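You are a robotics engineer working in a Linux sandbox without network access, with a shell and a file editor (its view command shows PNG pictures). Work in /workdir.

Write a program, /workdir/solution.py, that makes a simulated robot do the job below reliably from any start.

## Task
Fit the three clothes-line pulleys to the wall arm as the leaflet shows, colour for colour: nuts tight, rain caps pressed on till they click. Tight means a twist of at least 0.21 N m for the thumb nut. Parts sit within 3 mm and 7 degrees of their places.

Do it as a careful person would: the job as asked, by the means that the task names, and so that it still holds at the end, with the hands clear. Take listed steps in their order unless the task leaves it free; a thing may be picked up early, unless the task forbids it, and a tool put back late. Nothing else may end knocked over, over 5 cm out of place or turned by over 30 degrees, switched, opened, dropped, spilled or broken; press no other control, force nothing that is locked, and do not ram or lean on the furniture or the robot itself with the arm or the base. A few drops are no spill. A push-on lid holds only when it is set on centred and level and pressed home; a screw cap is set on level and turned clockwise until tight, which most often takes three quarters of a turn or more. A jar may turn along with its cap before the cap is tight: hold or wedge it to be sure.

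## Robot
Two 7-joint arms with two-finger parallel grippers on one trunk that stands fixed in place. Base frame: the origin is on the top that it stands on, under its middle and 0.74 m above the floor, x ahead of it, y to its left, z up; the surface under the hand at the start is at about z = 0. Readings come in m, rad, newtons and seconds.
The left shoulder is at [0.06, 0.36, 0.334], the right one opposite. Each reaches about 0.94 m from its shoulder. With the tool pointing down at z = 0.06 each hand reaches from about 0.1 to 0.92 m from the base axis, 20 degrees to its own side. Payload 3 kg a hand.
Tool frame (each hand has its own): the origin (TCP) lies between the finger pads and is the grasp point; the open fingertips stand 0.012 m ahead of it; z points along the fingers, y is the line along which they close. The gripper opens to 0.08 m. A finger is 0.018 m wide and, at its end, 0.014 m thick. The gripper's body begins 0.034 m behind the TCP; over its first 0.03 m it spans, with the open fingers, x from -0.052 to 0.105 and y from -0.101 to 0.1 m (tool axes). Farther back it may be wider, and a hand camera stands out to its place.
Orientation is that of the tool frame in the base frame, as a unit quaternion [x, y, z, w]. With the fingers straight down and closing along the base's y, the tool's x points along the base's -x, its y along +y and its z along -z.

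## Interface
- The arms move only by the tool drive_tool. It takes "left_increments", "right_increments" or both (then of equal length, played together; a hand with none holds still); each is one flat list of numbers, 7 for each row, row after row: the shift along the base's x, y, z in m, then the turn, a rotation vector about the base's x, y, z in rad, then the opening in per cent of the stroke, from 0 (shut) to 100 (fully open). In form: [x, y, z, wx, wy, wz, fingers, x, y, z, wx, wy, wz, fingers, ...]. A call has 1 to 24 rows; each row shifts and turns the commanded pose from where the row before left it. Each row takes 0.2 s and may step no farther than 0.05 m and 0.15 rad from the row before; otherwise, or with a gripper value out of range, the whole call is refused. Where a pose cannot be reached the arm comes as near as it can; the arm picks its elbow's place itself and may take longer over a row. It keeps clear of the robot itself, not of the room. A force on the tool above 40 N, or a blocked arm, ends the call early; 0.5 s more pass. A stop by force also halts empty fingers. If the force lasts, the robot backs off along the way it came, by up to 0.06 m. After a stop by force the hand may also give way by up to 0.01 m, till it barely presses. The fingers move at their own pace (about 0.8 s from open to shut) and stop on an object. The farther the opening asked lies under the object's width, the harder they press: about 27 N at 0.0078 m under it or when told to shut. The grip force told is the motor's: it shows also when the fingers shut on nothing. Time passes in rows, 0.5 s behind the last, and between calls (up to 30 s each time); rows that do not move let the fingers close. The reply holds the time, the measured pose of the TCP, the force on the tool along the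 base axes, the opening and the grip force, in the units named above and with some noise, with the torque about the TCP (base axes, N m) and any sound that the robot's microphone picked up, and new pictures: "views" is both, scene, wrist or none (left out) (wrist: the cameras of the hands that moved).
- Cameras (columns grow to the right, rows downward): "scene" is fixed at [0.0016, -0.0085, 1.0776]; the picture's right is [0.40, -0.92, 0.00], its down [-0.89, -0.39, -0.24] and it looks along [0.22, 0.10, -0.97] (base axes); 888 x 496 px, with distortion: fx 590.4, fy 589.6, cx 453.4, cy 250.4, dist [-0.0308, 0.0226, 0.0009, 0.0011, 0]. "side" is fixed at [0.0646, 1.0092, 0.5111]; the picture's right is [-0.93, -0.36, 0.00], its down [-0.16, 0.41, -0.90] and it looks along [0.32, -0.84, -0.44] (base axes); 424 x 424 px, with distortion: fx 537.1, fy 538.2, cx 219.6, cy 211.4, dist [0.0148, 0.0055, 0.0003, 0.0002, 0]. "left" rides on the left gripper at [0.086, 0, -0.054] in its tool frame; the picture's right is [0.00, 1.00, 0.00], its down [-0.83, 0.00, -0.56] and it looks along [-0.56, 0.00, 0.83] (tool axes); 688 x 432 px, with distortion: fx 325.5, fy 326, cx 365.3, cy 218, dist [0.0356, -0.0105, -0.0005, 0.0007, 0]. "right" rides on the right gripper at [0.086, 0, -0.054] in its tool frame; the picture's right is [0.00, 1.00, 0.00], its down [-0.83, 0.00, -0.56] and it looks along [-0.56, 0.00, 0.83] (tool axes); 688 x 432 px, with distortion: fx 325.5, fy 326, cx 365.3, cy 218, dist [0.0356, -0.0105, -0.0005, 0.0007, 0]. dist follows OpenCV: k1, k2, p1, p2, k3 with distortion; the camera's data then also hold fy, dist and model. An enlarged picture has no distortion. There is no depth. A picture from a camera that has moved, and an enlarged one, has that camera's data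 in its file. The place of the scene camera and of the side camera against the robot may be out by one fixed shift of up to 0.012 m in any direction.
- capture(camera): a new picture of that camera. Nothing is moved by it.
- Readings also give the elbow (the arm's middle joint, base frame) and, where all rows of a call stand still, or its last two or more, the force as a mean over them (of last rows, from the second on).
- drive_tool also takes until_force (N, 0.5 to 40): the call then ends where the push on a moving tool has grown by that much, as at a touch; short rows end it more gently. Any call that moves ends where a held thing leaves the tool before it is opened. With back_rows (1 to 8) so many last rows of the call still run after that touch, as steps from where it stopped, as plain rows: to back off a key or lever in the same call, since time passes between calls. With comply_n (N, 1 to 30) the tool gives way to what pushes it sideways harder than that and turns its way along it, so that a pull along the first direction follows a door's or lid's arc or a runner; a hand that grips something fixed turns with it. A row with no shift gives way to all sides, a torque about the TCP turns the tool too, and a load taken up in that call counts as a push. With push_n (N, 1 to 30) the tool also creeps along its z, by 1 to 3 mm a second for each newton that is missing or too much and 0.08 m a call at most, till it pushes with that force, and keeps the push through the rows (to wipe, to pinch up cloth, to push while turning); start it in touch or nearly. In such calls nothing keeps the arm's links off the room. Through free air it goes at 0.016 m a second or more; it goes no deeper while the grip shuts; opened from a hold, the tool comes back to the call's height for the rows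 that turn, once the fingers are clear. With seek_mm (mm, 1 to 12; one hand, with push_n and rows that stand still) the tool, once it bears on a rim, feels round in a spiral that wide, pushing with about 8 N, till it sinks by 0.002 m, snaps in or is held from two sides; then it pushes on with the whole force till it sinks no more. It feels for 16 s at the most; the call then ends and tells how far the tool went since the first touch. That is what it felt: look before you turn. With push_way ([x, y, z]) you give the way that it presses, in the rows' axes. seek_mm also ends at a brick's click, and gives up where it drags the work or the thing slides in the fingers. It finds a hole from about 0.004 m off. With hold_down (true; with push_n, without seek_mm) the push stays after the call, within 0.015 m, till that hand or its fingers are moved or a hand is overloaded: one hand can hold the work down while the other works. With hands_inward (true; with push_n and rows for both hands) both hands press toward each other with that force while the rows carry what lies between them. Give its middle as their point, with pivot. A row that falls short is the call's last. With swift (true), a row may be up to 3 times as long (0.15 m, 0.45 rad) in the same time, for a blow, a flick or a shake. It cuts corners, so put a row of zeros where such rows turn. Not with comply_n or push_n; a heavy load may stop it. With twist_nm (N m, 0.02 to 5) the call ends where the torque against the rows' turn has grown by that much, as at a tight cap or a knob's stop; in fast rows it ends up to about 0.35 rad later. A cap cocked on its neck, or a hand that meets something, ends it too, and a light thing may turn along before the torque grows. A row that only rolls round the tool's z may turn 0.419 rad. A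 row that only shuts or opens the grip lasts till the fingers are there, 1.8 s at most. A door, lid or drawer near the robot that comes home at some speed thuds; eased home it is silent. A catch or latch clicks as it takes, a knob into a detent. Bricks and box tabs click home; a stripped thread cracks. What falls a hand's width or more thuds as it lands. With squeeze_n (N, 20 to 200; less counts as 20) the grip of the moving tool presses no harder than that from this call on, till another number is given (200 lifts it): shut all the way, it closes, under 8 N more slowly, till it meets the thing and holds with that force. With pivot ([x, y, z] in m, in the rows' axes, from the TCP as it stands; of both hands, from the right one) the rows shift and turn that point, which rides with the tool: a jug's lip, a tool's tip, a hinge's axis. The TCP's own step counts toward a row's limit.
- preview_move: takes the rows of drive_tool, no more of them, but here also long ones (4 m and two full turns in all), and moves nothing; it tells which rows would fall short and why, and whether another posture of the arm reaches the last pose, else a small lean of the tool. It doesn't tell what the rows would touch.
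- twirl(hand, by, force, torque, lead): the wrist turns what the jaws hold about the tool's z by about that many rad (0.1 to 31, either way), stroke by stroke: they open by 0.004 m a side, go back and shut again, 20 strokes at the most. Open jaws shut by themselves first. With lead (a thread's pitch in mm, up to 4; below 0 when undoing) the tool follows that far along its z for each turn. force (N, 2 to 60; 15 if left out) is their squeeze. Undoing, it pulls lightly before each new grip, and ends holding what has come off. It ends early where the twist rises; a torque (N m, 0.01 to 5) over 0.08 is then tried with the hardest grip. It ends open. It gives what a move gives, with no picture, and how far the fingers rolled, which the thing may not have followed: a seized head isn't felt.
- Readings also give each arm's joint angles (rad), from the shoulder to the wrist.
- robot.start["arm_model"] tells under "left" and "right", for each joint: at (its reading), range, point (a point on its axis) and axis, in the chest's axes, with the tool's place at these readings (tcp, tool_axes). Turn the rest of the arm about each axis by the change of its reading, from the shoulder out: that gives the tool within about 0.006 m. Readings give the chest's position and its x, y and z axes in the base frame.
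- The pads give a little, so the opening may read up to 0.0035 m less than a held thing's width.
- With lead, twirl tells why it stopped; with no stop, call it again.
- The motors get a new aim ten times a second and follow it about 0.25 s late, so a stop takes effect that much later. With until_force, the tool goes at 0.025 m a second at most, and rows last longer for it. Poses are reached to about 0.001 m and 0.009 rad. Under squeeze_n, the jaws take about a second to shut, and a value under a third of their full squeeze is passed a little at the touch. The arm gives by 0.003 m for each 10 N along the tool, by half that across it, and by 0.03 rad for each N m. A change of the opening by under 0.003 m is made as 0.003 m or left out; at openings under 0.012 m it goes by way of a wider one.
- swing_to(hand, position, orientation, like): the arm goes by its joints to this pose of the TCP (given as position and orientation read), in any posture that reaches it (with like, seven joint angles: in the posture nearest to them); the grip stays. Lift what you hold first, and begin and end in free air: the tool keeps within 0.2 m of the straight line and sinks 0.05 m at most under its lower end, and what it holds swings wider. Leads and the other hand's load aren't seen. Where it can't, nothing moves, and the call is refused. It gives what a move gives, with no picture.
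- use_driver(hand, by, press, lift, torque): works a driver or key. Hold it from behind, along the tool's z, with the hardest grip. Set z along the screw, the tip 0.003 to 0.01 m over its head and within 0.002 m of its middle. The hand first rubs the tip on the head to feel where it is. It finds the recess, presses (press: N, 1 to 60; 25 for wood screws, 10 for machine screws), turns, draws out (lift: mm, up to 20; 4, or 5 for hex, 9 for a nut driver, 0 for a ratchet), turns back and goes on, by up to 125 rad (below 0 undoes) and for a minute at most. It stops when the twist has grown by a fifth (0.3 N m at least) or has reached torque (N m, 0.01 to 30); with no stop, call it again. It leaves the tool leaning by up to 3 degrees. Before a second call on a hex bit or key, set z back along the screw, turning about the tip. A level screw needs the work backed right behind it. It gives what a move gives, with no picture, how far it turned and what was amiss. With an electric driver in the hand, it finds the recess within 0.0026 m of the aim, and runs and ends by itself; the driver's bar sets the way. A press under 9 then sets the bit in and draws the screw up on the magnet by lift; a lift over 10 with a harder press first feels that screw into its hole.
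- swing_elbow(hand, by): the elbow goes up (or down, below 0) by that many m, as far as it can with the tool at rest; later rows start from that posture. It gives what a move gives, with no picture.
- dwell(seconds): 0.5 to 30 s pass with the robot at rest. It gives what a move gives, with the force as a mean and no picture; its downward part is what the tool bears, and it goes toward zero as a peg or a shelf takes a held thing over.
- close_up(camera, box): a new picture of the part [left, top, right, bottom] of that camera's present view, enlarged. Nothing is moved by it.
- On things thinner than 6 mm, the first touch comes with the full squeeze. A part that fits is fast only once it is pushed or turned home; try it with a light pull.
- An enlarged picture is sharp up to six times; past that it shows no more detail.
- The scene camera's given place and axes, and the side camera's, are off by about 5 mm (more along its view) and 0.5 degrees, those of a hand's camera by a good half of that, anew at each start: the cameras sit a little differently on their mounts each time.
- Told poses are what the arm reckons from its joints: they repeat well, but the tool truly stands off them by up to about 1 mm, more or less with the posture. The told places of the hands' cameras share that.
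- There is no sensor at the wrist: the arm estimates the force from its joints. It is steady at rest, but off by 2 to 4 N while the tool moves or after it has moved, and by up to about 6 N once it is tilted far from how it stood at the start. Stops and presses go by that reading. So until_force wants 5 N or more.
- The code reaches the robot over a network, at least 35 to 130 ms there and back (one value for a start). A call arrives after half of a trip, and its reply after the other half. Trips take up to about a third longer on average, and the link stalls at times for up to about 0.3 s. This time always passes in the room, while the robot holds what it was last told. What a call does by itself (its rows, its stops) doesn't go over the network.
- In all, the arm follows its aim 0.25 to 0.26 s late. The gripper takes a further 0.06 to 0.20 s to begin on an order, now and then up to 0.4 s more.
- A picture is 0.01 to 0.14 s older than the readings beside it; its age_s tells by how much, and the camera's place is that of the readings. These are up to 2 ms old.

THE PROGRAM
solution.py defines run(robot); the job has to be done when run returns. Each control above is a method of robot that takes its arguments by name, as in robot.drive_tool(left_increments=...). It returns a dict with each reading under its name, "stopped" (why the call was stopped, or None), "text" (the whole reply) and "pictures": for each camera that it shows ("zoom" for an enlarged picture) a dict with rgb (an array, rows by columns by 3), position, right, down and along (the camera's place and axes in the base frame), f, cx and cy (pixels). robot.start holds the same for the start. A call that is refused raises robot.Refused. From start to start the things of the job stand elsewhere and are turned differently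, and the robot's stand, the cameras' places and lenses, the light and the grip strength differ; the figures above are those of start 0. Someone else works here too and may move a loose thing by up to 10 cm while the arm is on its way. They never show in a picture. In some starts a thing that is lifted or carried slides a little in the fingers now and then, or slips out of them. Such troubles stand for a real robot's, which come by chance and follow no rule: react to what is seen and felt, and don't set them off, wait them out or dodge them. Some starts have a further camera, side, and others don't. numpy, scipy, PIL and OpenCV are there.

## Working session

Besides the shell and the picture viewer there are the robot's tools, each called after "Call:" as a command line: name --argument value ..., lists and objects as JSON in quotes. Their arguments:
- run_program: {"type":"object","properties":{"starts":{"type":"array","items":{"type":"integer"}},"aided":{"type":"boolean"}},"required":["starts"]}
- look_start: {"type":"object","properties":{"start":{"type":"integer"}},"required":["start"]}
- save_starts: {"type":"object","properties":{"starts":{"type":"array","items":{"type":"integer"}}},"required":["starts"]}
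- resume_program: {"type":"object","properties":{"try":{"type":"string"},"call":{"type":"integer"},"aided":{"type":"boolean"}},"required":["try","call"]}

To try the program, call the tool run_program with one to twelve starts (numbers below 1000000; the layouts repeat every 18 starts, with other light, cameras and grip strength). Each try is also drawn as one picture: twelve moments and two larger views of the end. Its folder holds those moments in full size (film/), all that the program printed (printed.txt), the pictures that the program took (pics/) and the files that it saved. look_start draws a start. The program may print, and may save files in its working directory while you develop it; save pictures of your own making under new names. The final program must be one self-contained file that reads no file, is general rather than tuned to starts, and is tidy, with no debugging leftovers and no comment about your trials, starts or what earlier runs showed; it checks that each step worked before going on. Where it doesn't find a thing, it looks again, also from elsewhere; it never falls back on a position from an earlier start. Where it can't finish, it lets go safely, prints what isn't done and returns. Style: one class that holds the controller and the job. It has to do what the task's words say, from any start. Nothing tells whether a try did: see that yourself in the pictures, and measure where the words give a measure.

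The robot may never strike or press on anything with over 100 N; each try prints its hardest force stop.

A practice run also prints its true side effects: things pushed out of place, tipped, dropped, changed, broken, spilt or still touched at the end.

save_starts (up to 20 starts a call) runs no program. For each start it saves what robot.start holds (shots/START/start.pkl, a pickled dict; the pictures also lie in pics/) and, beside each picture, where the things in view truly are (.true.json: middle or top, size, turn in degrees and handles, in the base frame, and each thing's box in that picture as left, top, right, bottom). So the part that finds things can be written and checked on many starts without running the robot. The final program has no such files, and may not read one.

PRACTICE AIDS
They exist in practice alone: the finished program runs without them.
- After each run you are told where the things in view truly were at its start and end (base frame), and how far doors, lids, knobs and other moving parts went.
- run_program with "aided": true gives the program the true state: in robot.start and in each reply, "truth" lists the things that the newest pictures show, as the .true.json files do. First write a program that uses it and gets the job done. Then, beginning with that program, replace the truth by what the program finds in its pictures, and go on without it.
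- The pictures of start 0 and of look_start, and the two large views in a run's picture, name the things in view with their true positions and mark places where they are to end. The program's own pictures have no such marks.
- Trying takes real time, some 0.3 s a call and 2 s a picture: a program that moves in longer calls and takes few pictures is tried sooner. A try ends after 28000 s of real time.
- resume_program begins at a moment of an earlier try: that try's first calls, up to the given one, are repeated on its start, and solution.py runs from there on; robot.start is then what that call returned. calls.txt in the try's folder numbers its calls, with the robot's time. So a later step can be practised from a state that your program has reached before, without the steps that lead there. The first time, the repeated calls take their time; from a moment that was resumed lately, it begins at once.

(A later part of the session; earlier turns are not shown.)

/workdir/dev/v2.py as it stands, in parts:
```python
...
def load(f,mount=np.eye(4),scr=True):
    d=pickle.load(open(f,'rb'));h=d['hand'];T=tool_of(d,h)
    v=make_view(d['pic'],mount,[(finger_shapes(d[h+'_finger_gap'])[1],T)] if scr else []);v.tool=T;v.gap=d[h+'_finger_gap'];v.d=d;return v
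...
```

```bash
cd /workdir; cat src/b_models.py src/c_arms.py; cat dev/y.py dev/v2.py dev/pk.py dev/t7.py dev/lay.py
```

```text
# ---------------------------------------------------------------- the things of the job (mm)

STUDS = np.array([-100, 0, 100])
BEAM_TOP, STUD_TOP = 14 * MM, 68.3 * MM
WALL_ARM = make_shape(
    rings=[(x, 3, 68.3) for x in STUDS],
    lines=[edge for x in STUDS for s in (-33.5, 33.5) for edge in rectangle(x + s - 2.25, x + s + 2.25, -7.65, 7.65, 14, 2)]
    + [((-195, y, 14), (155, y, 14), 7) for y in (-20, 20)] + [((155, -20, 14), (155, 20, 14), 4)],
    walls=[(x, 4, 14, 67.3) for x in STUDS],
    boxes=[((-200, -20, 0), (155, 20, 14)), ((-205, -60, 0), (-200, 60, 60)),
           ((-200, -2, 14), (-178, 2, 54)), ((-178, -2, 14), (-156, 2, 34))])


# ---------------------------------------------------------------- the arms

SIDE = {"left": 1, "right": -1}
SHOULDER = {hand: np.array([0.06, 0.36 * side, 0.334]) for hand, side in SIDE.items()}
JOINT_LOW = np.array([-1.728, 0.105, -1.5, -0.576, -3.648])  # joints 2, 4, 5, 6 and 7
JOINT_HIGH = np.array([1.728, 3.037, 1.5, 3.124, 2.077])
PAD = np.array([0, 0, 3.5 * MM])
CAMERA = frame((0.086, 0, -0.054), np.array([[0, 1, 0], [-0.8262, 0, -0.5633], [-0.5633, 0, 0.8262]]).T)
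HAND = make_shape(boxes=[((-20, -103, -62), (20, 103, -34)), ((-31, -106, -125), (31, 103, -62)),
                         ((-54, -18, -85), (-20, 18, -45)), ((20, -7, -100), (82, 7, -65)),
                         ((78, -22, -85), (102, 22, -48)), ((102, -22, -80), (111, 22, -58)),
                         ((-48, -90, -265), (48, 90, -108))])


def hand_pose(position, yaw, lean):
    """The fingers point down and close along a level line. At yaw 0 that is the base's y and the
    camera is toward -x; a lean above 0 points the fingers toward the camera's side."""
    return frame(position, spin(2, yaw) @ spin(1, lean) @ np.diag([-1.0, 1, -1]))


def to_polar(hand, pose):
    """Bearing and distance from the shoulder, height, yaw against the bearing, and lean."""
    x, y, _ = pose[:3, 3] - SHOULDER[hand]
    bearing, yaw = np.arctan2(y, x), np.arctan2(-pose[0, 1], pose[1, 1])
    along = spin(2, -yaw) @ pose[:3, 2]
    middle = -0.8 * SIDE[hand]
    return np.array([bearing, np.hypot(x, y), pose[2, 3], wrap(yaw - bearing - middle) + middle,
                     np.arctan2(-along[0], -along[2])])


def from_polar(hand, polar):
    bearing, radius, z, yaw, lean = polar
    x, y = SHOULDER[hand][:2] + radius * np.array([np.cos(bearing), np.sin(bearing)])
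    return hand_pose((x, y, z), yaw + bearing, lean)


def joint_room(hand, pose):
    """How far (rad) the joints stay from their limits at a pose, in the best posture with the elbow up."""
    mirror = np.diag([1.0, -SIDE[hand], 1])
    q7 = np.linspace(JOINT_LOW[4], JOINT_HIGH[4], 160)
    link6 = mirror @ pose[:3, :3] @ mirror @ spin(2, -q7)
    back = SHOULDER["right"] - mirror @ pose[:3, 3] + link6 @ (-0.088, 0, 0.207)
    upper, fore = np.hypot(0.0825, 0.316), np.hypot(0.0825, 0.384)
    cosine = ((back ** 2).sum(1) - upper ** 2 - fore ** 2) / (2 * upper * fore)
    q4 = np.arccos(np.clip(cosine, -1, 1)) + np.arctan2(0.0825, 0.316) + np.arctan2(0.0825, 0.384)
    a = spin(1, -q4) @ (-0.0825, 0, -0.316) + (0.0825, 0, -0.384)
    b = np.einsum("nji,nj->ni", link6, back)
    q5 = np.arcsin(np.clip(-b[:, 1] / a[:, 0], -1, 1))
    q6 = wrap(np.arctan2(a[:, 0] * np.cos(q5), a[:, 2]) - np.arctan2(b[:, 0], b[:, 2]) - 1.3) + 1.3
    link3 = link6 @ spin(1, -q6) @ spin(2, -q5) @ spin(1, -q4)
    joints = np.c_[np.arccos(np.clip(link3[:, 2, 2], -1, 1)), q4, q5, q6, q7]
    room = np.minimum(np.minimum(joints - JOINT_LOW, JOINT_HIGH - joints).min(1), 4 * (0.97 - cosine))
    elbow_up = (np.abs(link3[:, 2, 1]) < 0.45) & ((link3[:, :, 1] * np.cross(back, UP)).sum(1) > 0)
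    return np.where(elbow_up, room, -1).max()
import pickle
class Y:
    def __init__(s,robot): s.robot=robot;s.state=dict(robot.start);s.g={'left':100,'right':100};s.n=0
    def pose(s,h): return frame(s.state[h+'_position'],Rotation.from_quat(s.state[h+'_orientation']).as_matrix())
    def rows(s,h,poses):
        now,rows=s.pose(h),[]
        for p in poses: rows.append([*(p[:3,3]-now[:3,3]),*rotvec(p[:3,:3]@now[:3,:3].T),s.g[h]]);now=p
        return rows
    def drive(s,h,poses,rest=2,**o):
        rows=s.rows(h,poses)+[[0]*6+[s.g[h]]]*rest
        for i in range(0,len(rows),24):
            r=s.robot.drive_tool(**{h+'_increments':np.ravel(rows[i:i+24]).astype(float).tolist()},**o);s.state.update(r)
            if r['stopped']: print('STOP',r['stopped']);break
        return r
    def path(s,h,goal,z):
        a,b=to_polar(h,s.pose(h)),to_polar(h,goal);a1,b1=a.copy(),b.copy();a1[2]=b1[2]=z;out=[]
        for p,q in((a,a1),(a1,b1),(b1,b)):
            d=np.abs(q-p);n=int(np.ceil(max(np.linalg.norm([d[0]*max(p[1],q[1]),d[1],d[2]])/.04,np.hypot(abs(q[0]+q[3]-p[0]-p[3]),d[4])/.13)))
            out+=[from_polar(h,p+(q-p)*(k+1)/n) for k in range(n)]
        return out
    def go(s,h,goal,z):
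        P=s.path(h,goal,z);s.drive(h,P)
    def snap(s,h,tag,box=None):
        r=s.robot.capture(camera=h) if box is None else s.robot.close_up(camera=h,box=[int(b) for b in box])
        d={k:v for k,v in s.state.items() if k!='pictures'};d.update(pic=r['pictures'][h if box is None else 'zoom'],hand=h,box=box,truth=r.get('truth'))
        pickle.dump(d,open('%03d_%s.pkl'%(s.n,tag),'wb'));s.n+=1;return r
import sys;sys.path.insert(0,'/workdir/src')
from a_core import *
import pickle,glob
from pk import mont
np.set_printoptions(precision=3,suppress=True,linewidth=160)
def tool_of(d,h): return frame(d[h+'_position'],Rotation.from_quat(d[h+'_orientation']).as_matrix())
def load(f,mount=np.eye(4),scr=True):
    d=pickle.load(open(f,'rb'));h=d['hand'];T=tool_of(d,h)
    v=make_view(d['pic'],mount,[(finger_shapes(d[h+'_finger_gap'])[1],T)] if scr else []);v.tool=T;v.gap=d[h+'_finger_gap'];v.d=d;return v
def calib(views):
    T=views[0].tool;S,sh=locate(finger_shapes(views[0].gap)[0],[T],views,[9*MM]*3,.8*MM,[3*MM]*3+[.008]*3)
    C=views[0].pose;return invert(C)@T@invert(S)@C,sh
def draw(v,shape,pose,im=None,col=(255,0,0),others=()):
    im=np.uint8(255*(v.rgb/255)**.7) if im is None else im
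    P,_=visible_outline(v,shape,pose,others)
    if len(P):
      for u in project(v,carry(pose,P)): cv2.circle(im,tuple(int(a) for a in np.round(u*16)),12,col,-1,cv2.LINE_AA,4)
    return im
def p6(T): return np.r_[T[:3,3]*1000,np.degrees(rotvec(T[:3,:3]))]
exec(open('/workdir/src/b_models.py').read())
def calib2(views,arm0):
    T=views[0].tool;C=views[0].pose.copy();F=finger_shapes(views[0].gap)[0];B=[v.pose.copy() for v in views]
    def setm(M):
        for v,b in zip(views,B): v.pose=b@M
    M,sh=calib(views);setm(M);scr=[(finger_shapes(views[0].gap)[1],T)]
    A,sa=locate(WALL_ARM,[arm0],views,[3*MM]*3,1*MM,[3*MM]*3+[.01]*3,others=scr)
    print('  fingers',p6(M),round(sh,2),'arm',p6(A),np.degrees(A[:2,2]),round(sa,2))
    lev=turned(np.cross(A[:3,2],UP));W=frame(T[:3,3]-lev@T[:3,3],lev);M=invert(C)@W@C@M;setm(M)
    S,sh=fit(F,T,views,[1*MM]*3+[1e-5,1e-5,.005],np.array([.6,.4,.3])*MM);M=invert(C)@T@invert(S)@C@M;setm(M)
    A,sa=fit(WALL_ARM,W@A,views,[3*MM]*3+[.01]*3,np.array([1,.6,.4,.3])*MM,scr)
    print('  fingers',p6(M),round(sh,2),'arm',p6(A),np.degrees(A[:2,2]),round(sa,2))
    return M
import sys,pickle,cv2,numpy as np,glob
def load(f): return pickle.load(open(f,'rb'))
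def mont(ims,cols,out='/workdir/dev/m.png',names=None,sc=1):
    ims=[cv2.resize(np.ascontiguousarray(i),None,fx=sc,fy=sc,interpolation=cv2.INTER_AREA if sc<1 else cv2.INTER_CUBIC) for i in ims]
    H=max(i.shape[0] for i in ims);W=max(i.shape[1] for i in ims)
    rows=(len(ims)+cols-1)//cols
    m=np.zeros((rows*H,cols*W,3),np.uint8)
    for k,i in enumerate(ims):
        if names: cv2.putText(i,str(names[k]),(5,15),0,0.5,(255,0,0),1)
        m[k//cols*H:k//cols*H+i.shape[0],k%cols*W:k%cols*W+i.shape[1]]=i
    cv2.imwrite(out,m[...,::-1])
if __name__=='__main__':
    fs=sys.argv[3:]
    mont([load(f)['pic']['rgb'] for f in fs],int(sys.argv[1]),names=[f.split('/')[-1] for f in fs],sc=float(sys.argv[2]))
from v2 import *
def ortho(v,pose,ax,r0,r1,sc,grid=10):
    u,w=np.meshgrid(np.arange(*r0,1/sc),np.arange(*r1,1/sc));P=np.zeros(u.shape+(3,));P[...,ax[0]]=u;P[...,ax[1]]=w
    im=sample(v.rgb,project(v,carry(pose,P*MM))).copy()
    for k in range(r0[0],r0[1],grid): cv2.line(im,(int((k-r0[0])*sc),0),(int((k-r0[0])*sc),12 if k%50 else 2000),(255,0,0),1)
    for k in range(r1[0],r1[1],grid): cv2.line(im,(0,int((k-r1[0])*sc)),(12 if k%50 else 2000,int((k-r1[0])*sc)),(255,0,0),1)
    return im
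if __name__=='__main__':
    d='../runs/013_start29/'
    M=calib2([load(f,scr=False) for f in sorted(glob.glob(d+'*calleft.pkl'))],flat(.285,.145,0,-np.pi/2))
    v=load(d+'004_L.pkl',M);a=ortho(v,flat(.303,.469,.014),(0,1),(-150,150),(-100,100),2.5)
    v=load(d+'006_calleft.pkl',M);b=ortho(v,flat(.285,.145,0,-np.pi/2)@frame((-.2,0,0)),(1,2),(-100,100),(-10,90),3.5)[::-1]
    mont([a,b,load(d+'002_leaf.pkl').rgb,load(d+'003_leafz.pkl').rgb],2)
import json,pickle,glob,numpy as np
def things(s):
    T={}
    for f in glob.glob(f'/workdir/shots/{s}/pics/*.true.json'):
        for t in json.load(open(f))['things']:
            T[(t['name'],tuple(t['centre']))]=t
    return list(T.values())
if __name__=='__main__':
  for s in range(18):
    T=things(s)
    arm=[t for t in T if t['name']=='wall arm'][0]
    a=np.radians(arm['yaw']);u=np.array([np.cos(a),np.sin(a)]);v=np.array([-u[1],u[0]]);c=np.array(arm['centre'][:2])
    b=[np.array(t['centre'][:2]) for t in T if 'bush' in t['name']]
    p=[np.array(t['centre'][:2]) for t in T if 'pulley' in t['name']]
    r=[np.array(t['centre'][:2]) for t in T if 'guard' in t['name'] or 'nut' in t['name'] or 'cap' in t['name']]
    print(s,len(T),'bush rel plate',[(round(float((x-c)@u+.18),3),round(float((x-c)@v),3)) for x in b],'minL bush %.3f pul %.3f'%(min(np.linalg.norm(x-[.06,.36]) for x in b),min(np.linalg.norm(x-[.06,.36]) for x in p)),'minR %.3f'%min(np.linalg.norm(x-[.06,-.36]) for x in r), 'stud1 L %.3f R %.3f'%(np.linalg.norm(c-u*.06-[.06,.36]),np.linalg.norm(c-u*.06-[.06,-.36])))
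```

View /workdir/start0/pics/000_scene.png

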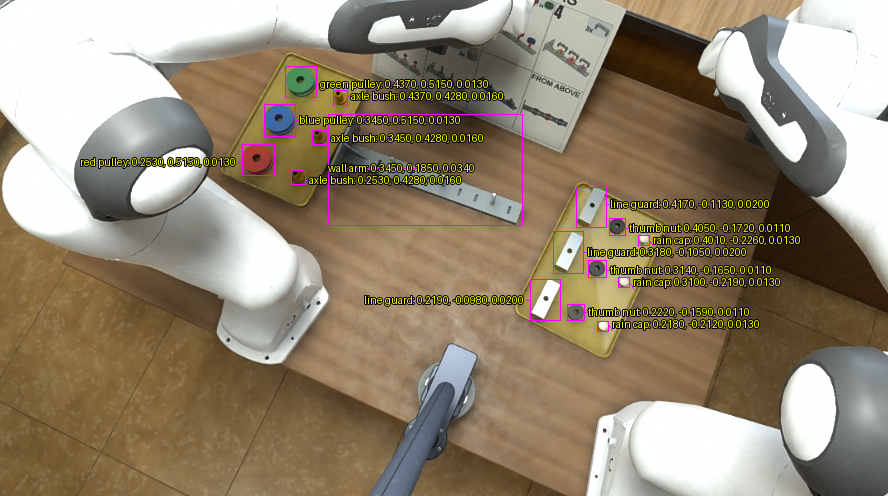

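```bash
cd /workdir/dev; python3 pk.py 3 0.85 ../runs/013_start*/000_R.pkl; cp m.png m_a.png; python3 pk.py 3 0.85 ../runs/013_start*/004_L.pkl; cp m.png m_b.png;  python3 pk.py 3 0.85 ../runs/013_start*/002_leaf.pkl; cp m.png m_c.png; python3 lay.py; cat e13.py
```

```text
0 16 bush rel plate [(-0.067, -0.079), (-0.063, 0.013), (-0.058, 0.105)] minL bush 0.205 pul 0.248 minR 0.216 stud1 L 0.304 R 0.667
1 16 bush rel plate [(-0.08, -0.112), (-0.081, -0.02), (-0.082, 0.072)] minL bush 0.183 pul 0.229 minR 0.225 stud1 L 0.311 R 0.645
2 16 bush rel plate [(-0.084, -0.086), (-0.078, 0.006), (-0.071, 0.097)] minL bush 0.203 pul 0.251 minR 0.234 stud1 L 0.311 R 0.651
3 16 bush rel plate [(-0.078, -0.082), (-0.078, 0.01), (-0.078, 0.102)] minL bush 0.205 pul 0.248 minR 0.227 stud1 L 0.304 R 0.651
4 16 bush rel plate [(-0.09, -0.106), (-0.09, -0.014), (-0.092, 0.078)] minL bush 0.174 pul 0.178 minR 0.180 stud1 L 0.370 R 0.556
5 16 bush rel plate [(-0.06, -0.079), (-0.062, 0.013), (-0.063, 0.105)] minL bush 0.162 pul 0.214 minR 0.204 stud1 L 0.252 R 0.650
6 16 bush rel plate [(-0.079, -0.104), (-0.072, -0.012), (-0.065, 0.08)] minL bush 0.184 pul 0.237 minR 0.243 stud1 L 0.304 R 0.651
7 16 bush rel plate [(-0.076, -0.088), (-0.077, 0.004), (-0.078, 0.096)] minL bush 0.152 pul 0.204 minR 0.199 stud1 L 0.260 R 0.631
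8 16 bush rel plate [(-0.098, -0.096), (-0.091, -0.005), (-0.085, 0.087)] minL bush 0.180 pul 0.213 minR 0.218 stud1 L 0.340 R 0.595
9 16 bush rel plate [(-0.063, -0.09), (-0.071, 0.002), (-0.079, 0.094)] minL bush 0.192 pul 0.226 minR 0.230 stud1 L 0.304 R 0.651
10 16 bush rel plate [(-0.069, -0.091), (-0.069, 0.001), (-0.069, 0.093)] minL bush 0.143 pul 0.152 minR 0.143 stud1 L 0.318 R 0.552
11 16 bush rel plate [(-0.067, -0.074), (-0.067, 0.018), (-0.066, 0.11)] minL bush 0.161 pul 0.209 minR 0.168 stud1 L 0.260 R 0.631
12 16 bush rel plate [(-0.059, -0.094), (-0.061, -0.002), (-0.063, 0.09)] minL bush 0.205 pul 0.248 minR 0.241 stud1 L 0.306 R 0.670
13 16 bush rel plate [(-0.064, -0.1), (-0.077, -0.009), (-0.09, 0.081)] minL bush 0.133 pul 0.145 minR 0.173 stud1 L 0.301 R 0.574
14 16 bush rel plate [(-0.075, -0.094), (-0.078, -0.002), (-0.081, 0.09)] minL bush 0.132 pul 0.164 minR 0.161 stud1 L 0.288 R 0.585
15 16 bush rel plate [(-0.081, -0.103), (-0.074, -0.011), (-0.067, 0.08)] minL bush 0.186 pul 0.238 minR 0.238 stud1 L 0.304 R 0.651
16 16 bush rel plate [(-0.07, -0.082), (-0.073, 0.01), (-0.075, 0.102)] minL bush 0.202 pul 0.241 minR 0.249 stud1 L 0.304 R 0.651
17 16 bush rel plate [(-0.051, -0.205), (-0.069, -0.114), (-0.088, -0.024)] minL bush 0.136 pul 0.190 minR 0.199 stud1 L 0.327 R 0.653
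import pickle
class Y:
    def __init__(s,robot): s.robot=robot;s.state=dict(robot.start);s.g={'left':100,'right':100};s.n=0
    def pose(s,h): return frame(s.state[h+'_position'],Rotation.from_quat(s.state[h+'_orientation']).as_matrix())
    def rows(s,h,poses):
        now,rows=s.pose(h),[]
        for p in poses: rows.append([*(p[:3,3]-now[:3,3]),*rotvec(p[:3,:3]@now[:3,:3].T),s.g[h]]);now=p
        return rows
    def drive(s,h,poses,rest=2,**o):
        rows=s.rows(h,poses)+[[0]*6+[s.g[h]]]*rest
        for i in range(0,len(rows),24):
            r=s.robot.drive_tool(**{h+'_increments':np.ravel(rows[i:i+24]).astype(float).tolist()},**o);s.state.update(r)
            if r['stopped']: print('STOP',r['stopped']);break
        return r
    def path(s,h,goal,z):
        a,b=to_polar(h,s.pose(h)),to_polar(h,goal);a1,b1=a.copy(),b.copy();a1[2]=b1[2]=z;out=[]
        for p,q in((a,a1),(a1,b1),(b1,b)):
            d=np.abs(q-p);n=int(np.ceil(max(np.linalg.norm([d[0]*max(p[1],q[1]),d[1],d[2]])/.04,np.hypot(abs(q[0]+q[3]-p[0]-p[3]),d[4])/.13)))
            out+=[from_polar(h,p+(q-p)*(k+1)/n) for k in range(n)]
        return out
    def go(s,h,goal,z):
        P=s.path(h,goal,z);s.drive(h,P);print('go',h,goal[:3,3].round(3),'err',(1000*(s.pose(h)[:3,3]-goal[:3,3])).round(1),'room %.2f'%min(joint_room(h,p) for p in P),s.state[h+'_joint angles'])
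    def snap(s,h,tag,box=None):
        r=s.robot.capture(camera=h) if box is None else s.robot.close_up(camera=h,box=[int(b) for b in box])
        d={k:v for k,v in s.state.items() if k!='pictures'};d.update(pic=r['pictures'][h if box is None else 'zoom'],hand=h,box=box,truth=r.get('truth'))
        pickle.dump(d,open('%03d_%s.pkl'%(s.n,tag),'wb'));s.n+=1;return r
def run(robot):
    y=Y(robot);D=np.radians
    for h in SIDE: print(h,y.pose(h)[:3,3],(invert(y.pose(h))@make_view(robot.start['pictures'][h]).pose)[:3,3].round(4))
    h='right';y.go(h,hand_pose((.36,-.17,.30),0,D(34)),.34);y.snap(h,'R');y.snap(h,'Rz',[190,70,540,350])
    y.go(h,hand_pose((.40,-.5,.33),D(-20),D(15)),.33)
    h='left';y.go(h,hand_pose((.45,.17,.32),0,D(-5)),.36);y.snap(h,'leaf');y.snap(h,'leafz',[170,130,560,375])
    y.go(h,hand_pose((.36,.33,.30),0,D(34)),.32);r=y.snap(h,'L');y.snap(h,'Lz',[290,70,640,350])
    a=[t for t in r['truth'] if t['name']=='wall arm'][0];S=carry(flat(*a['centre'][:2],0,D(a['yaw'])),[.025,0,.12])
    def cal(h):
        y.go(h,hand_pose(S,D(a['yaw']+90),D(10)),.2);y.snap(h,'cal'+h);y.snap(h,'cal'+h,[80,290,306,432]);y.snap(h,'cal'+h,[424,290,650,432]);y.snap(h,'cal'+h,[200,110,530,318])
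    cal(h)
    if abs(robot.start['left_position'][0]*1e4)%3<1:
        for rr,l in((.3,0),(.25,0),(.2,30),(.15,45),(.13,50),(.11,50)):
            P=y.path(h,from_polar(h,[.1,rr,.12,0,D(l)]),.14)+[from_polar(h,[.1,rr,.03,0,D(l)])]
            r=robot.preview_move(**{h+'_increments':np.ravel(y.rows(h,P)).astype(float).tolist()});print('PV',rr,l,len(P),np.round([joint_room(h,p) for p in P[-2:]],2),{k:v for k,v in r.items() if k not in('truth',)})
    y.go(h,hand_pose((.40,.55,.33),D(20),D(15)),.33)
    h='right';cal(h);y.g[h]=0
    o=[]
    for q in (None,20,30,40,60,80,200):
        y.g[h]=20;y.drive(h,[],2);y.g[h]=0;r=y.drive(h,[],3,**({'squeeze_n':q} if q else {}));o.append((q,r[h+'_gripper_force']))
    print(o)
```

View /workdir/dev/m_a.png

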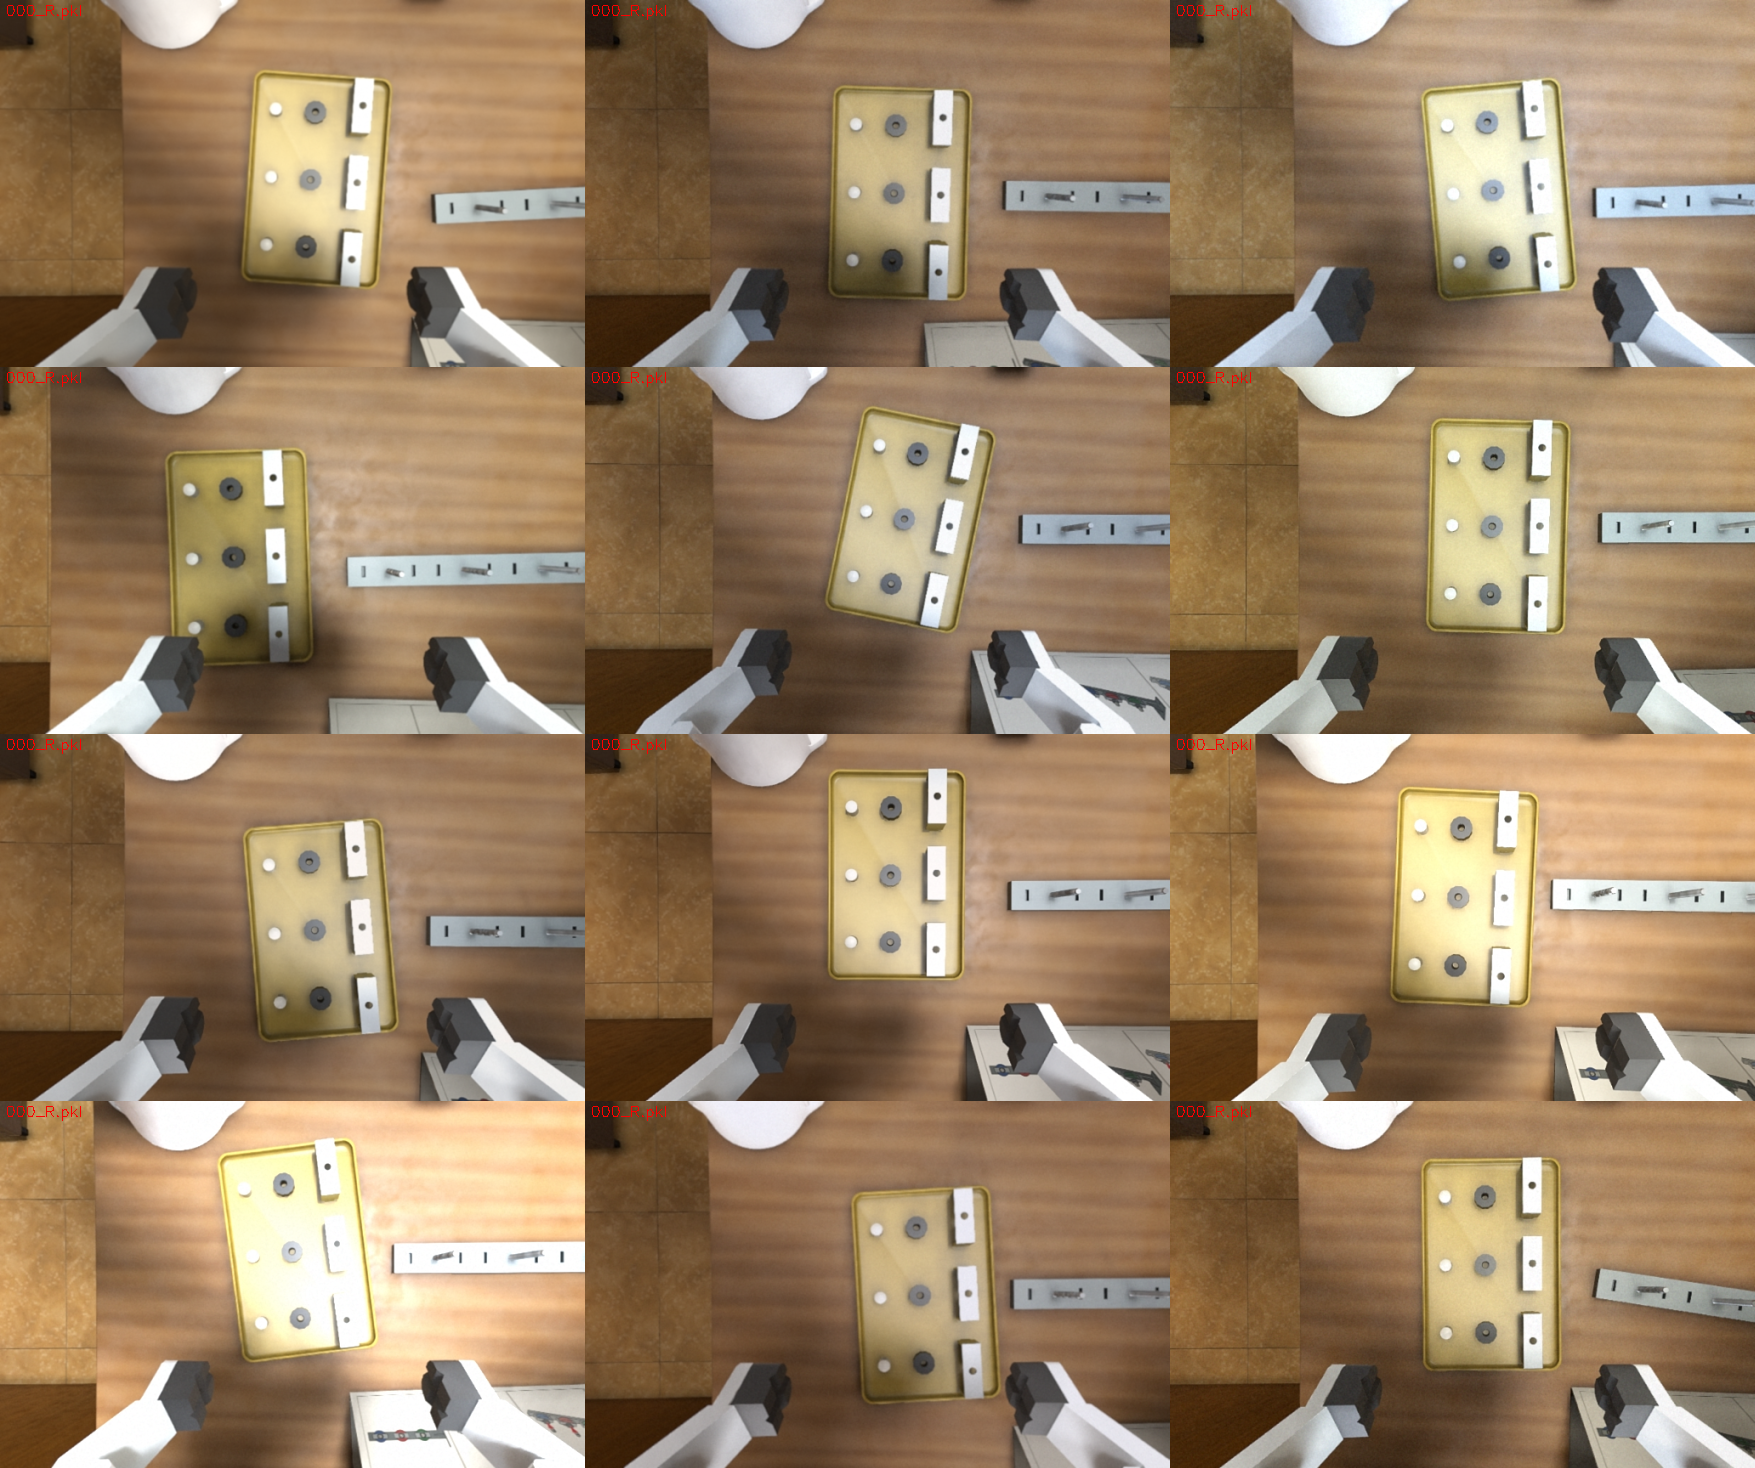

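View /workdir/dev/m_b.png

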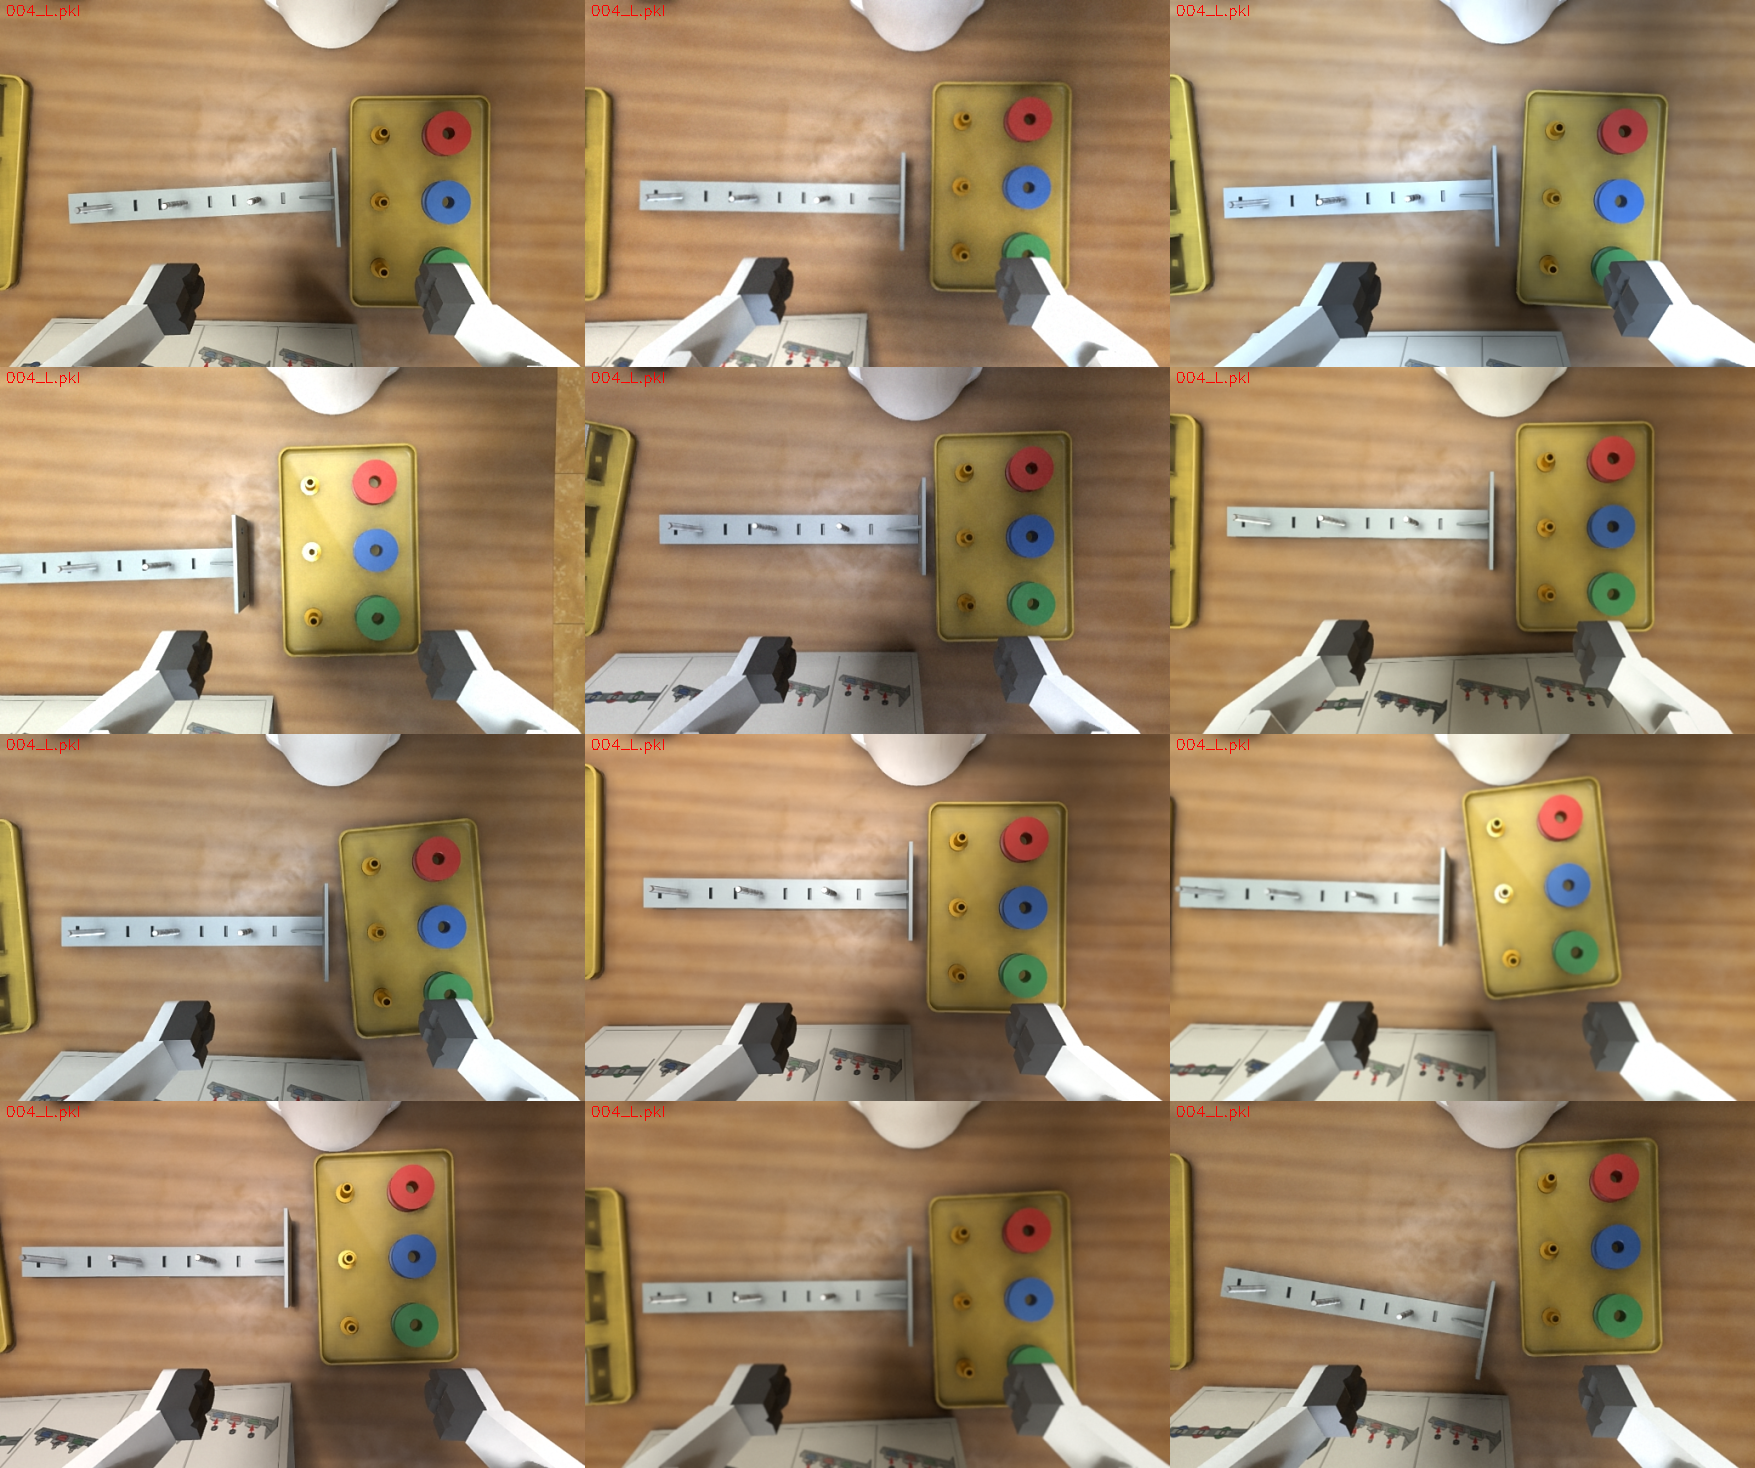

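View /workdir/dev/m_c.png

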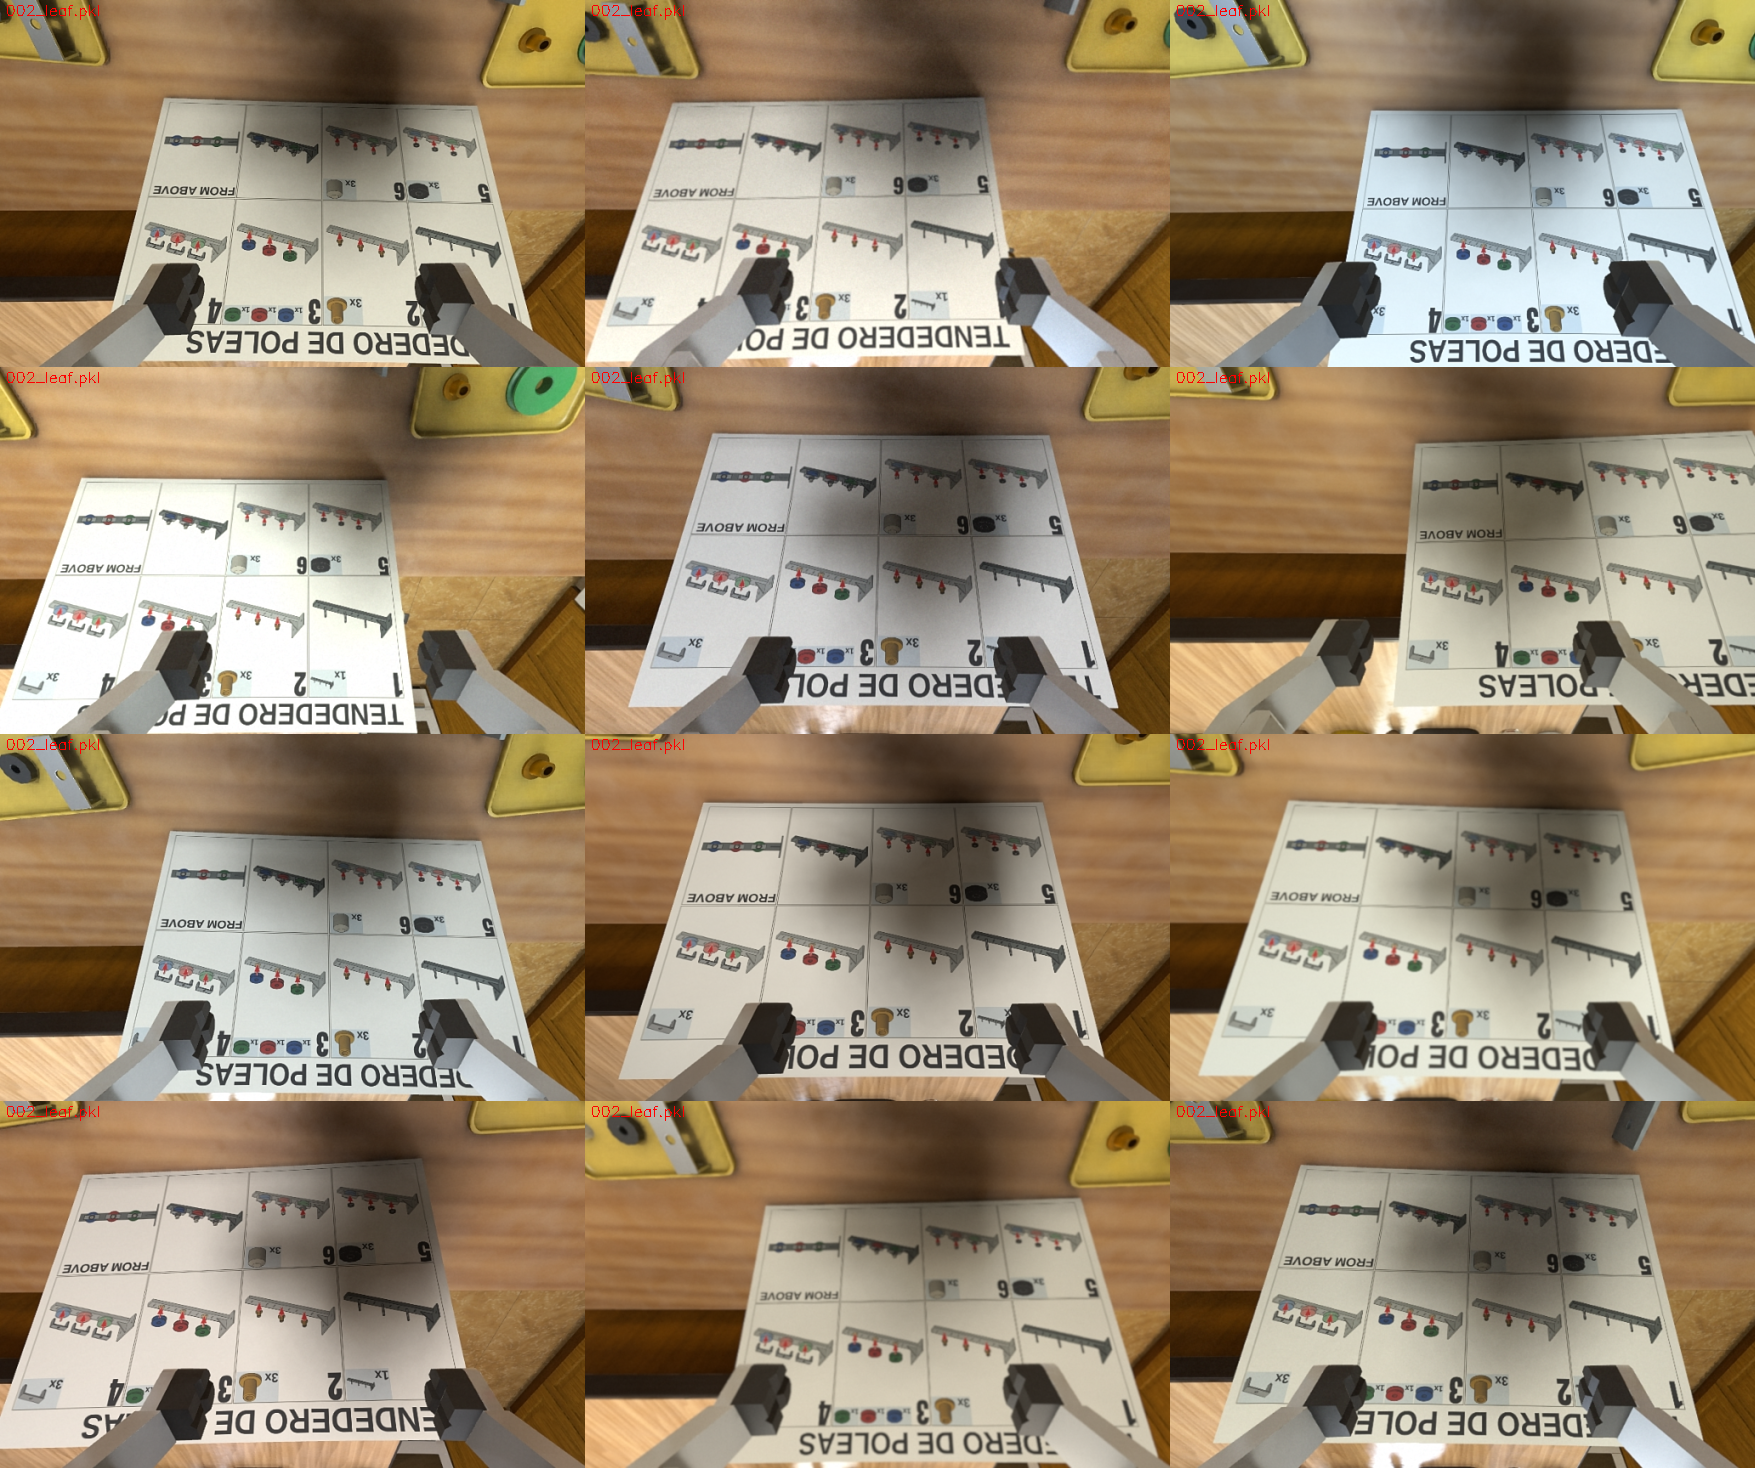

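```bash
cd /workdir/runs; for d in 005* 006* 007* 008* 009* 010* 011* 014*; do echo $d: $(ls $d | grep -v -e film -e pics -e txt | tr '\n' ' '); done; cd ../dev; python3 - <<'E'
import pickle
d=pickle.load(open('../runs/013_start18/004_L.pkl','rb'));print(d.keys());print({k:v for k,v in d['pic'].items() if k!='rgb'});print(d['truth'][0]);print(d['text'])
d=pickle.load(open('../runs/013_start18/005_Lz.pkl','rb'));print({k:v for k,v in d['pic'].items() if k!='rgb'},d['pic']['rgb'].shape)
d=pickle.load(open('../runs/013_start18/007_calleft.pkl','rb'));print({k:v for k,v in d['pic'].items() if k!='rgb'},d['pic']['rgb'].shape)
E
```

```text
005_start3: 000_fing100.pkl 001_fingL100.pkl 002_fingR100.pkl 003_fing60.pkl 004_fingL60.pkl 005_fingR60.pkl 006_fing25.pkl 007_fingL25.pkl 008_fingR25.pkl 009_fing0.pkl 010_fingC.pkl 011_arm.pkl 012_armz.pkl 013_arm.pkl 014_armz.pkl 015_arm.pkl 016_armz.pkl 017_arm.pkl 018_armz.pkl 019_arm.pkl 020_armz.pkl 021_arm.pkl 022_armz.pkl 023_arm.pkl 024_armz.pkl 025_arm.pkl 026_armz.pkl 027_arm.pkl 028_armz.pkl 029_arm.pkl 030_armz.pkl 031_arm.pkl 032_armz.pkl 033_arm.pkl 034_armz.pkl 035_guard.pkl 036_guardz.pkl 037_guard.pkl 038_guardz.pkl 039_guard.pkl 040_guardz.pkl 041_guard.pkl 042_guardz.pkl 043_guard.pkl 044_guardz.pkl 045_nut.pkl 046_nutz.pkl 047_capz.pkl 048_nut.pkl 049_nutz.pkl 050_capz.pkl 051_nut.pkl 052_nutz.pkl 053_capz.pkl 054_bush.pkl 055_bushz.pkl 056_pulz.pkl 057_bush.pkl 058_bushz.pkl 059_pulz.pkl 060_bush.pkl 061_bushz.pkl 062_pulz.pkl solution.py
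006_start3: 000_calleft.pkl 001_calleft.pkl 002_calleft.pkl 003_calleft.pkl 004_bushz.pkl 005_bushheld0.pkl 006_bushheld.pkl 007_bushover.pkl 008_bushoverz.pkl 009_bushdown.pkl 010_bushleft.pkl 011_pulz.pkl 012_pulheld0.pkl 013_pulheld.pkl 014_pulover.pkl 015_puloverz.pkl 016_puldown.pkl 017_pulleft.pkl 018_calright.pkl 019_calright.pkl 020_calright.pkl 021_calright.pkl 022_guardz.pkl 023_guardheld0.pkl 024_guardheld.pkl 025_guardover.pkl 026_guardoverz.pkl 027_guarddown.pkl 028_guardleft.pkl 029_nutz.pkl 030_nutheld0.pkl 031_nutheld.pkl 032_nutover.pkl 033_nutoverz.pkl 034_nutdown.pkl solution.py
007_start3: 000_down.pkl 001_left.pkl solution.py
008_start3: 000_pulleft.pkl 001_guardheld.pkl 002_guarddown.pkl 003_guardleft.pkl 004_nutheld.pkl 005_nutdown.pkl 006_tw.pkl 007_tw.pkl 008_tw.pkl 009_tw.pkl solution.py
009_start3: 000_tw.pkl 001_tw.pkl 002_nutleft.pkl 003_capheld.pkl 004_capover.pkl 005_capdown.pkl 006_capleft.pkl solution.py
010_start3: solution.py
011_start3: solution.py
014_start18: 000_R.pkl solution.py
014_start34: 000_R.pkl solution.py
dict_keys(['stopped', 'text', 'time', 'left_position', 'left_orientation', 'left_contact_force', 'left_wrist_torque', 'left_finger_gap', 'left_gripper_force', 'left_joint angles', 'left_elbow', 'right_position', 'right_orientation', 'right_contact_force', 'right_wrist_torque', 'right_finger_gap', 'right_gripper_force', 'right_joint angles', 'right_elbow', 'chest position', 'chest axes', 'truth', 'arm_model', 'left_mean force', 'right_mean force', "right joints allow a turn about the tool's z of", "left joints allow a turn about the tool's z of", 'pic', 'hand', 'box'])
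{'position': array([0.3194, 0.3308, 0.3932]), 'right': array([-0.0013,  1.    , -0.0021]), 'down': array([1.    , 0.0013, 0.0053]), 'along': array([ 0.0053, -0.0021, -1.    ]), 'f': 325.5, 'cx': 365.3, 'cy': 218.0, 'fy': 326.0, 'dist': array([ 0.0356, -0.0105, -0.0005,  0.0007,  0.    ]), 'model': 'radial', 'age_s': 0.025}
{'name': 'wall arm', 'centre': [0.345, 0.185, 0.034], 'size': [0.36, 0.12, 0.068], 'yaw': -87.0, 'tilt': 0, 'foot_top_z': [0.0, 0.068]}
time: 10.7
left_position: [0.3603, 0.3309, 0.3003]
left_orientation: [0.0, 0.957, -0.001, -0.292]
left_contact_force: [-0.2, -0.3, 0.0]
left_mean force: [-0.43, -0.4, -0.01]
left_wrist_torque: [-0.01, -0.07, 0.15]
left_finger_gap: 0.08
left_gripper_force: 0.1
left_joint angles: [0.171, -0.33, -0.096, 2.471, 0.019, 1.588, 0.084]
left_elbow: [0.037, 0.372, 0.6601]
right_position: [0.3995, -0.5001, 0.33]
right_orientation: [0.171, 0.977, 0.023, -0.129]
right_contact_force: [-0.7, -1.0, -1.4]
right_mean force: [-0.88, -0.95, -1.34]
right_wrist_torque: [0.25, -0.11, -0.03]
right_finger_gap: 0.08
right_gripper_force: 0.1
right_joint angles: [-0.187, -0.393, -0.183, 2.438, -0.072, 1.353, 0.023]
right_elbow: [0.012, -0.3661, 0.6571]
left joints allow a turn about the tool's z of: [4.887, -2.094]
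chest position: [-0.0, -0.0, 0.3342]
chest axes: [[1.0, 0.0, 0.0], [0.0, 1.0, 0.0], [0.0, 0.0, 1.0]]
{'position': array([0.3194, 0.3308, 0.3932]), 'right': array([-0.0013,  1.    , -0.002 ]), 'down': array([1.    , 0.0013, 0.0053]), 'along': array([ 0.0054, -0.002 , -1.    ]), 'f': 508.3, 'cx': 192.6, 'cy': 228.6, 'age_s': 0.048} (433, 688, 3)
{'position': array([0.2711, 0.1562, 0.188 ]), 'right': array([-0.0508,  0.9987,  0.0018]), 'down': array([0.9092, 0.0456, 0.4139]), 'along': array([ 0.4132,  0.0228, -0.9103]), 'f': 1004.8, 'cx': 866.3, 'cy': -218.1, 'age_s': 0.023} (433, 688, 3)
```

```bash
cd /workdir/dev; R=../runs; python3 pk.py 4 0.65 $R/006_start3/{004,006,008,010,011,013,015,022,024,026,029,031,033}*.pkl $R/009_start3/{003,004,006}*.pkl
```

```text
(no output)
```

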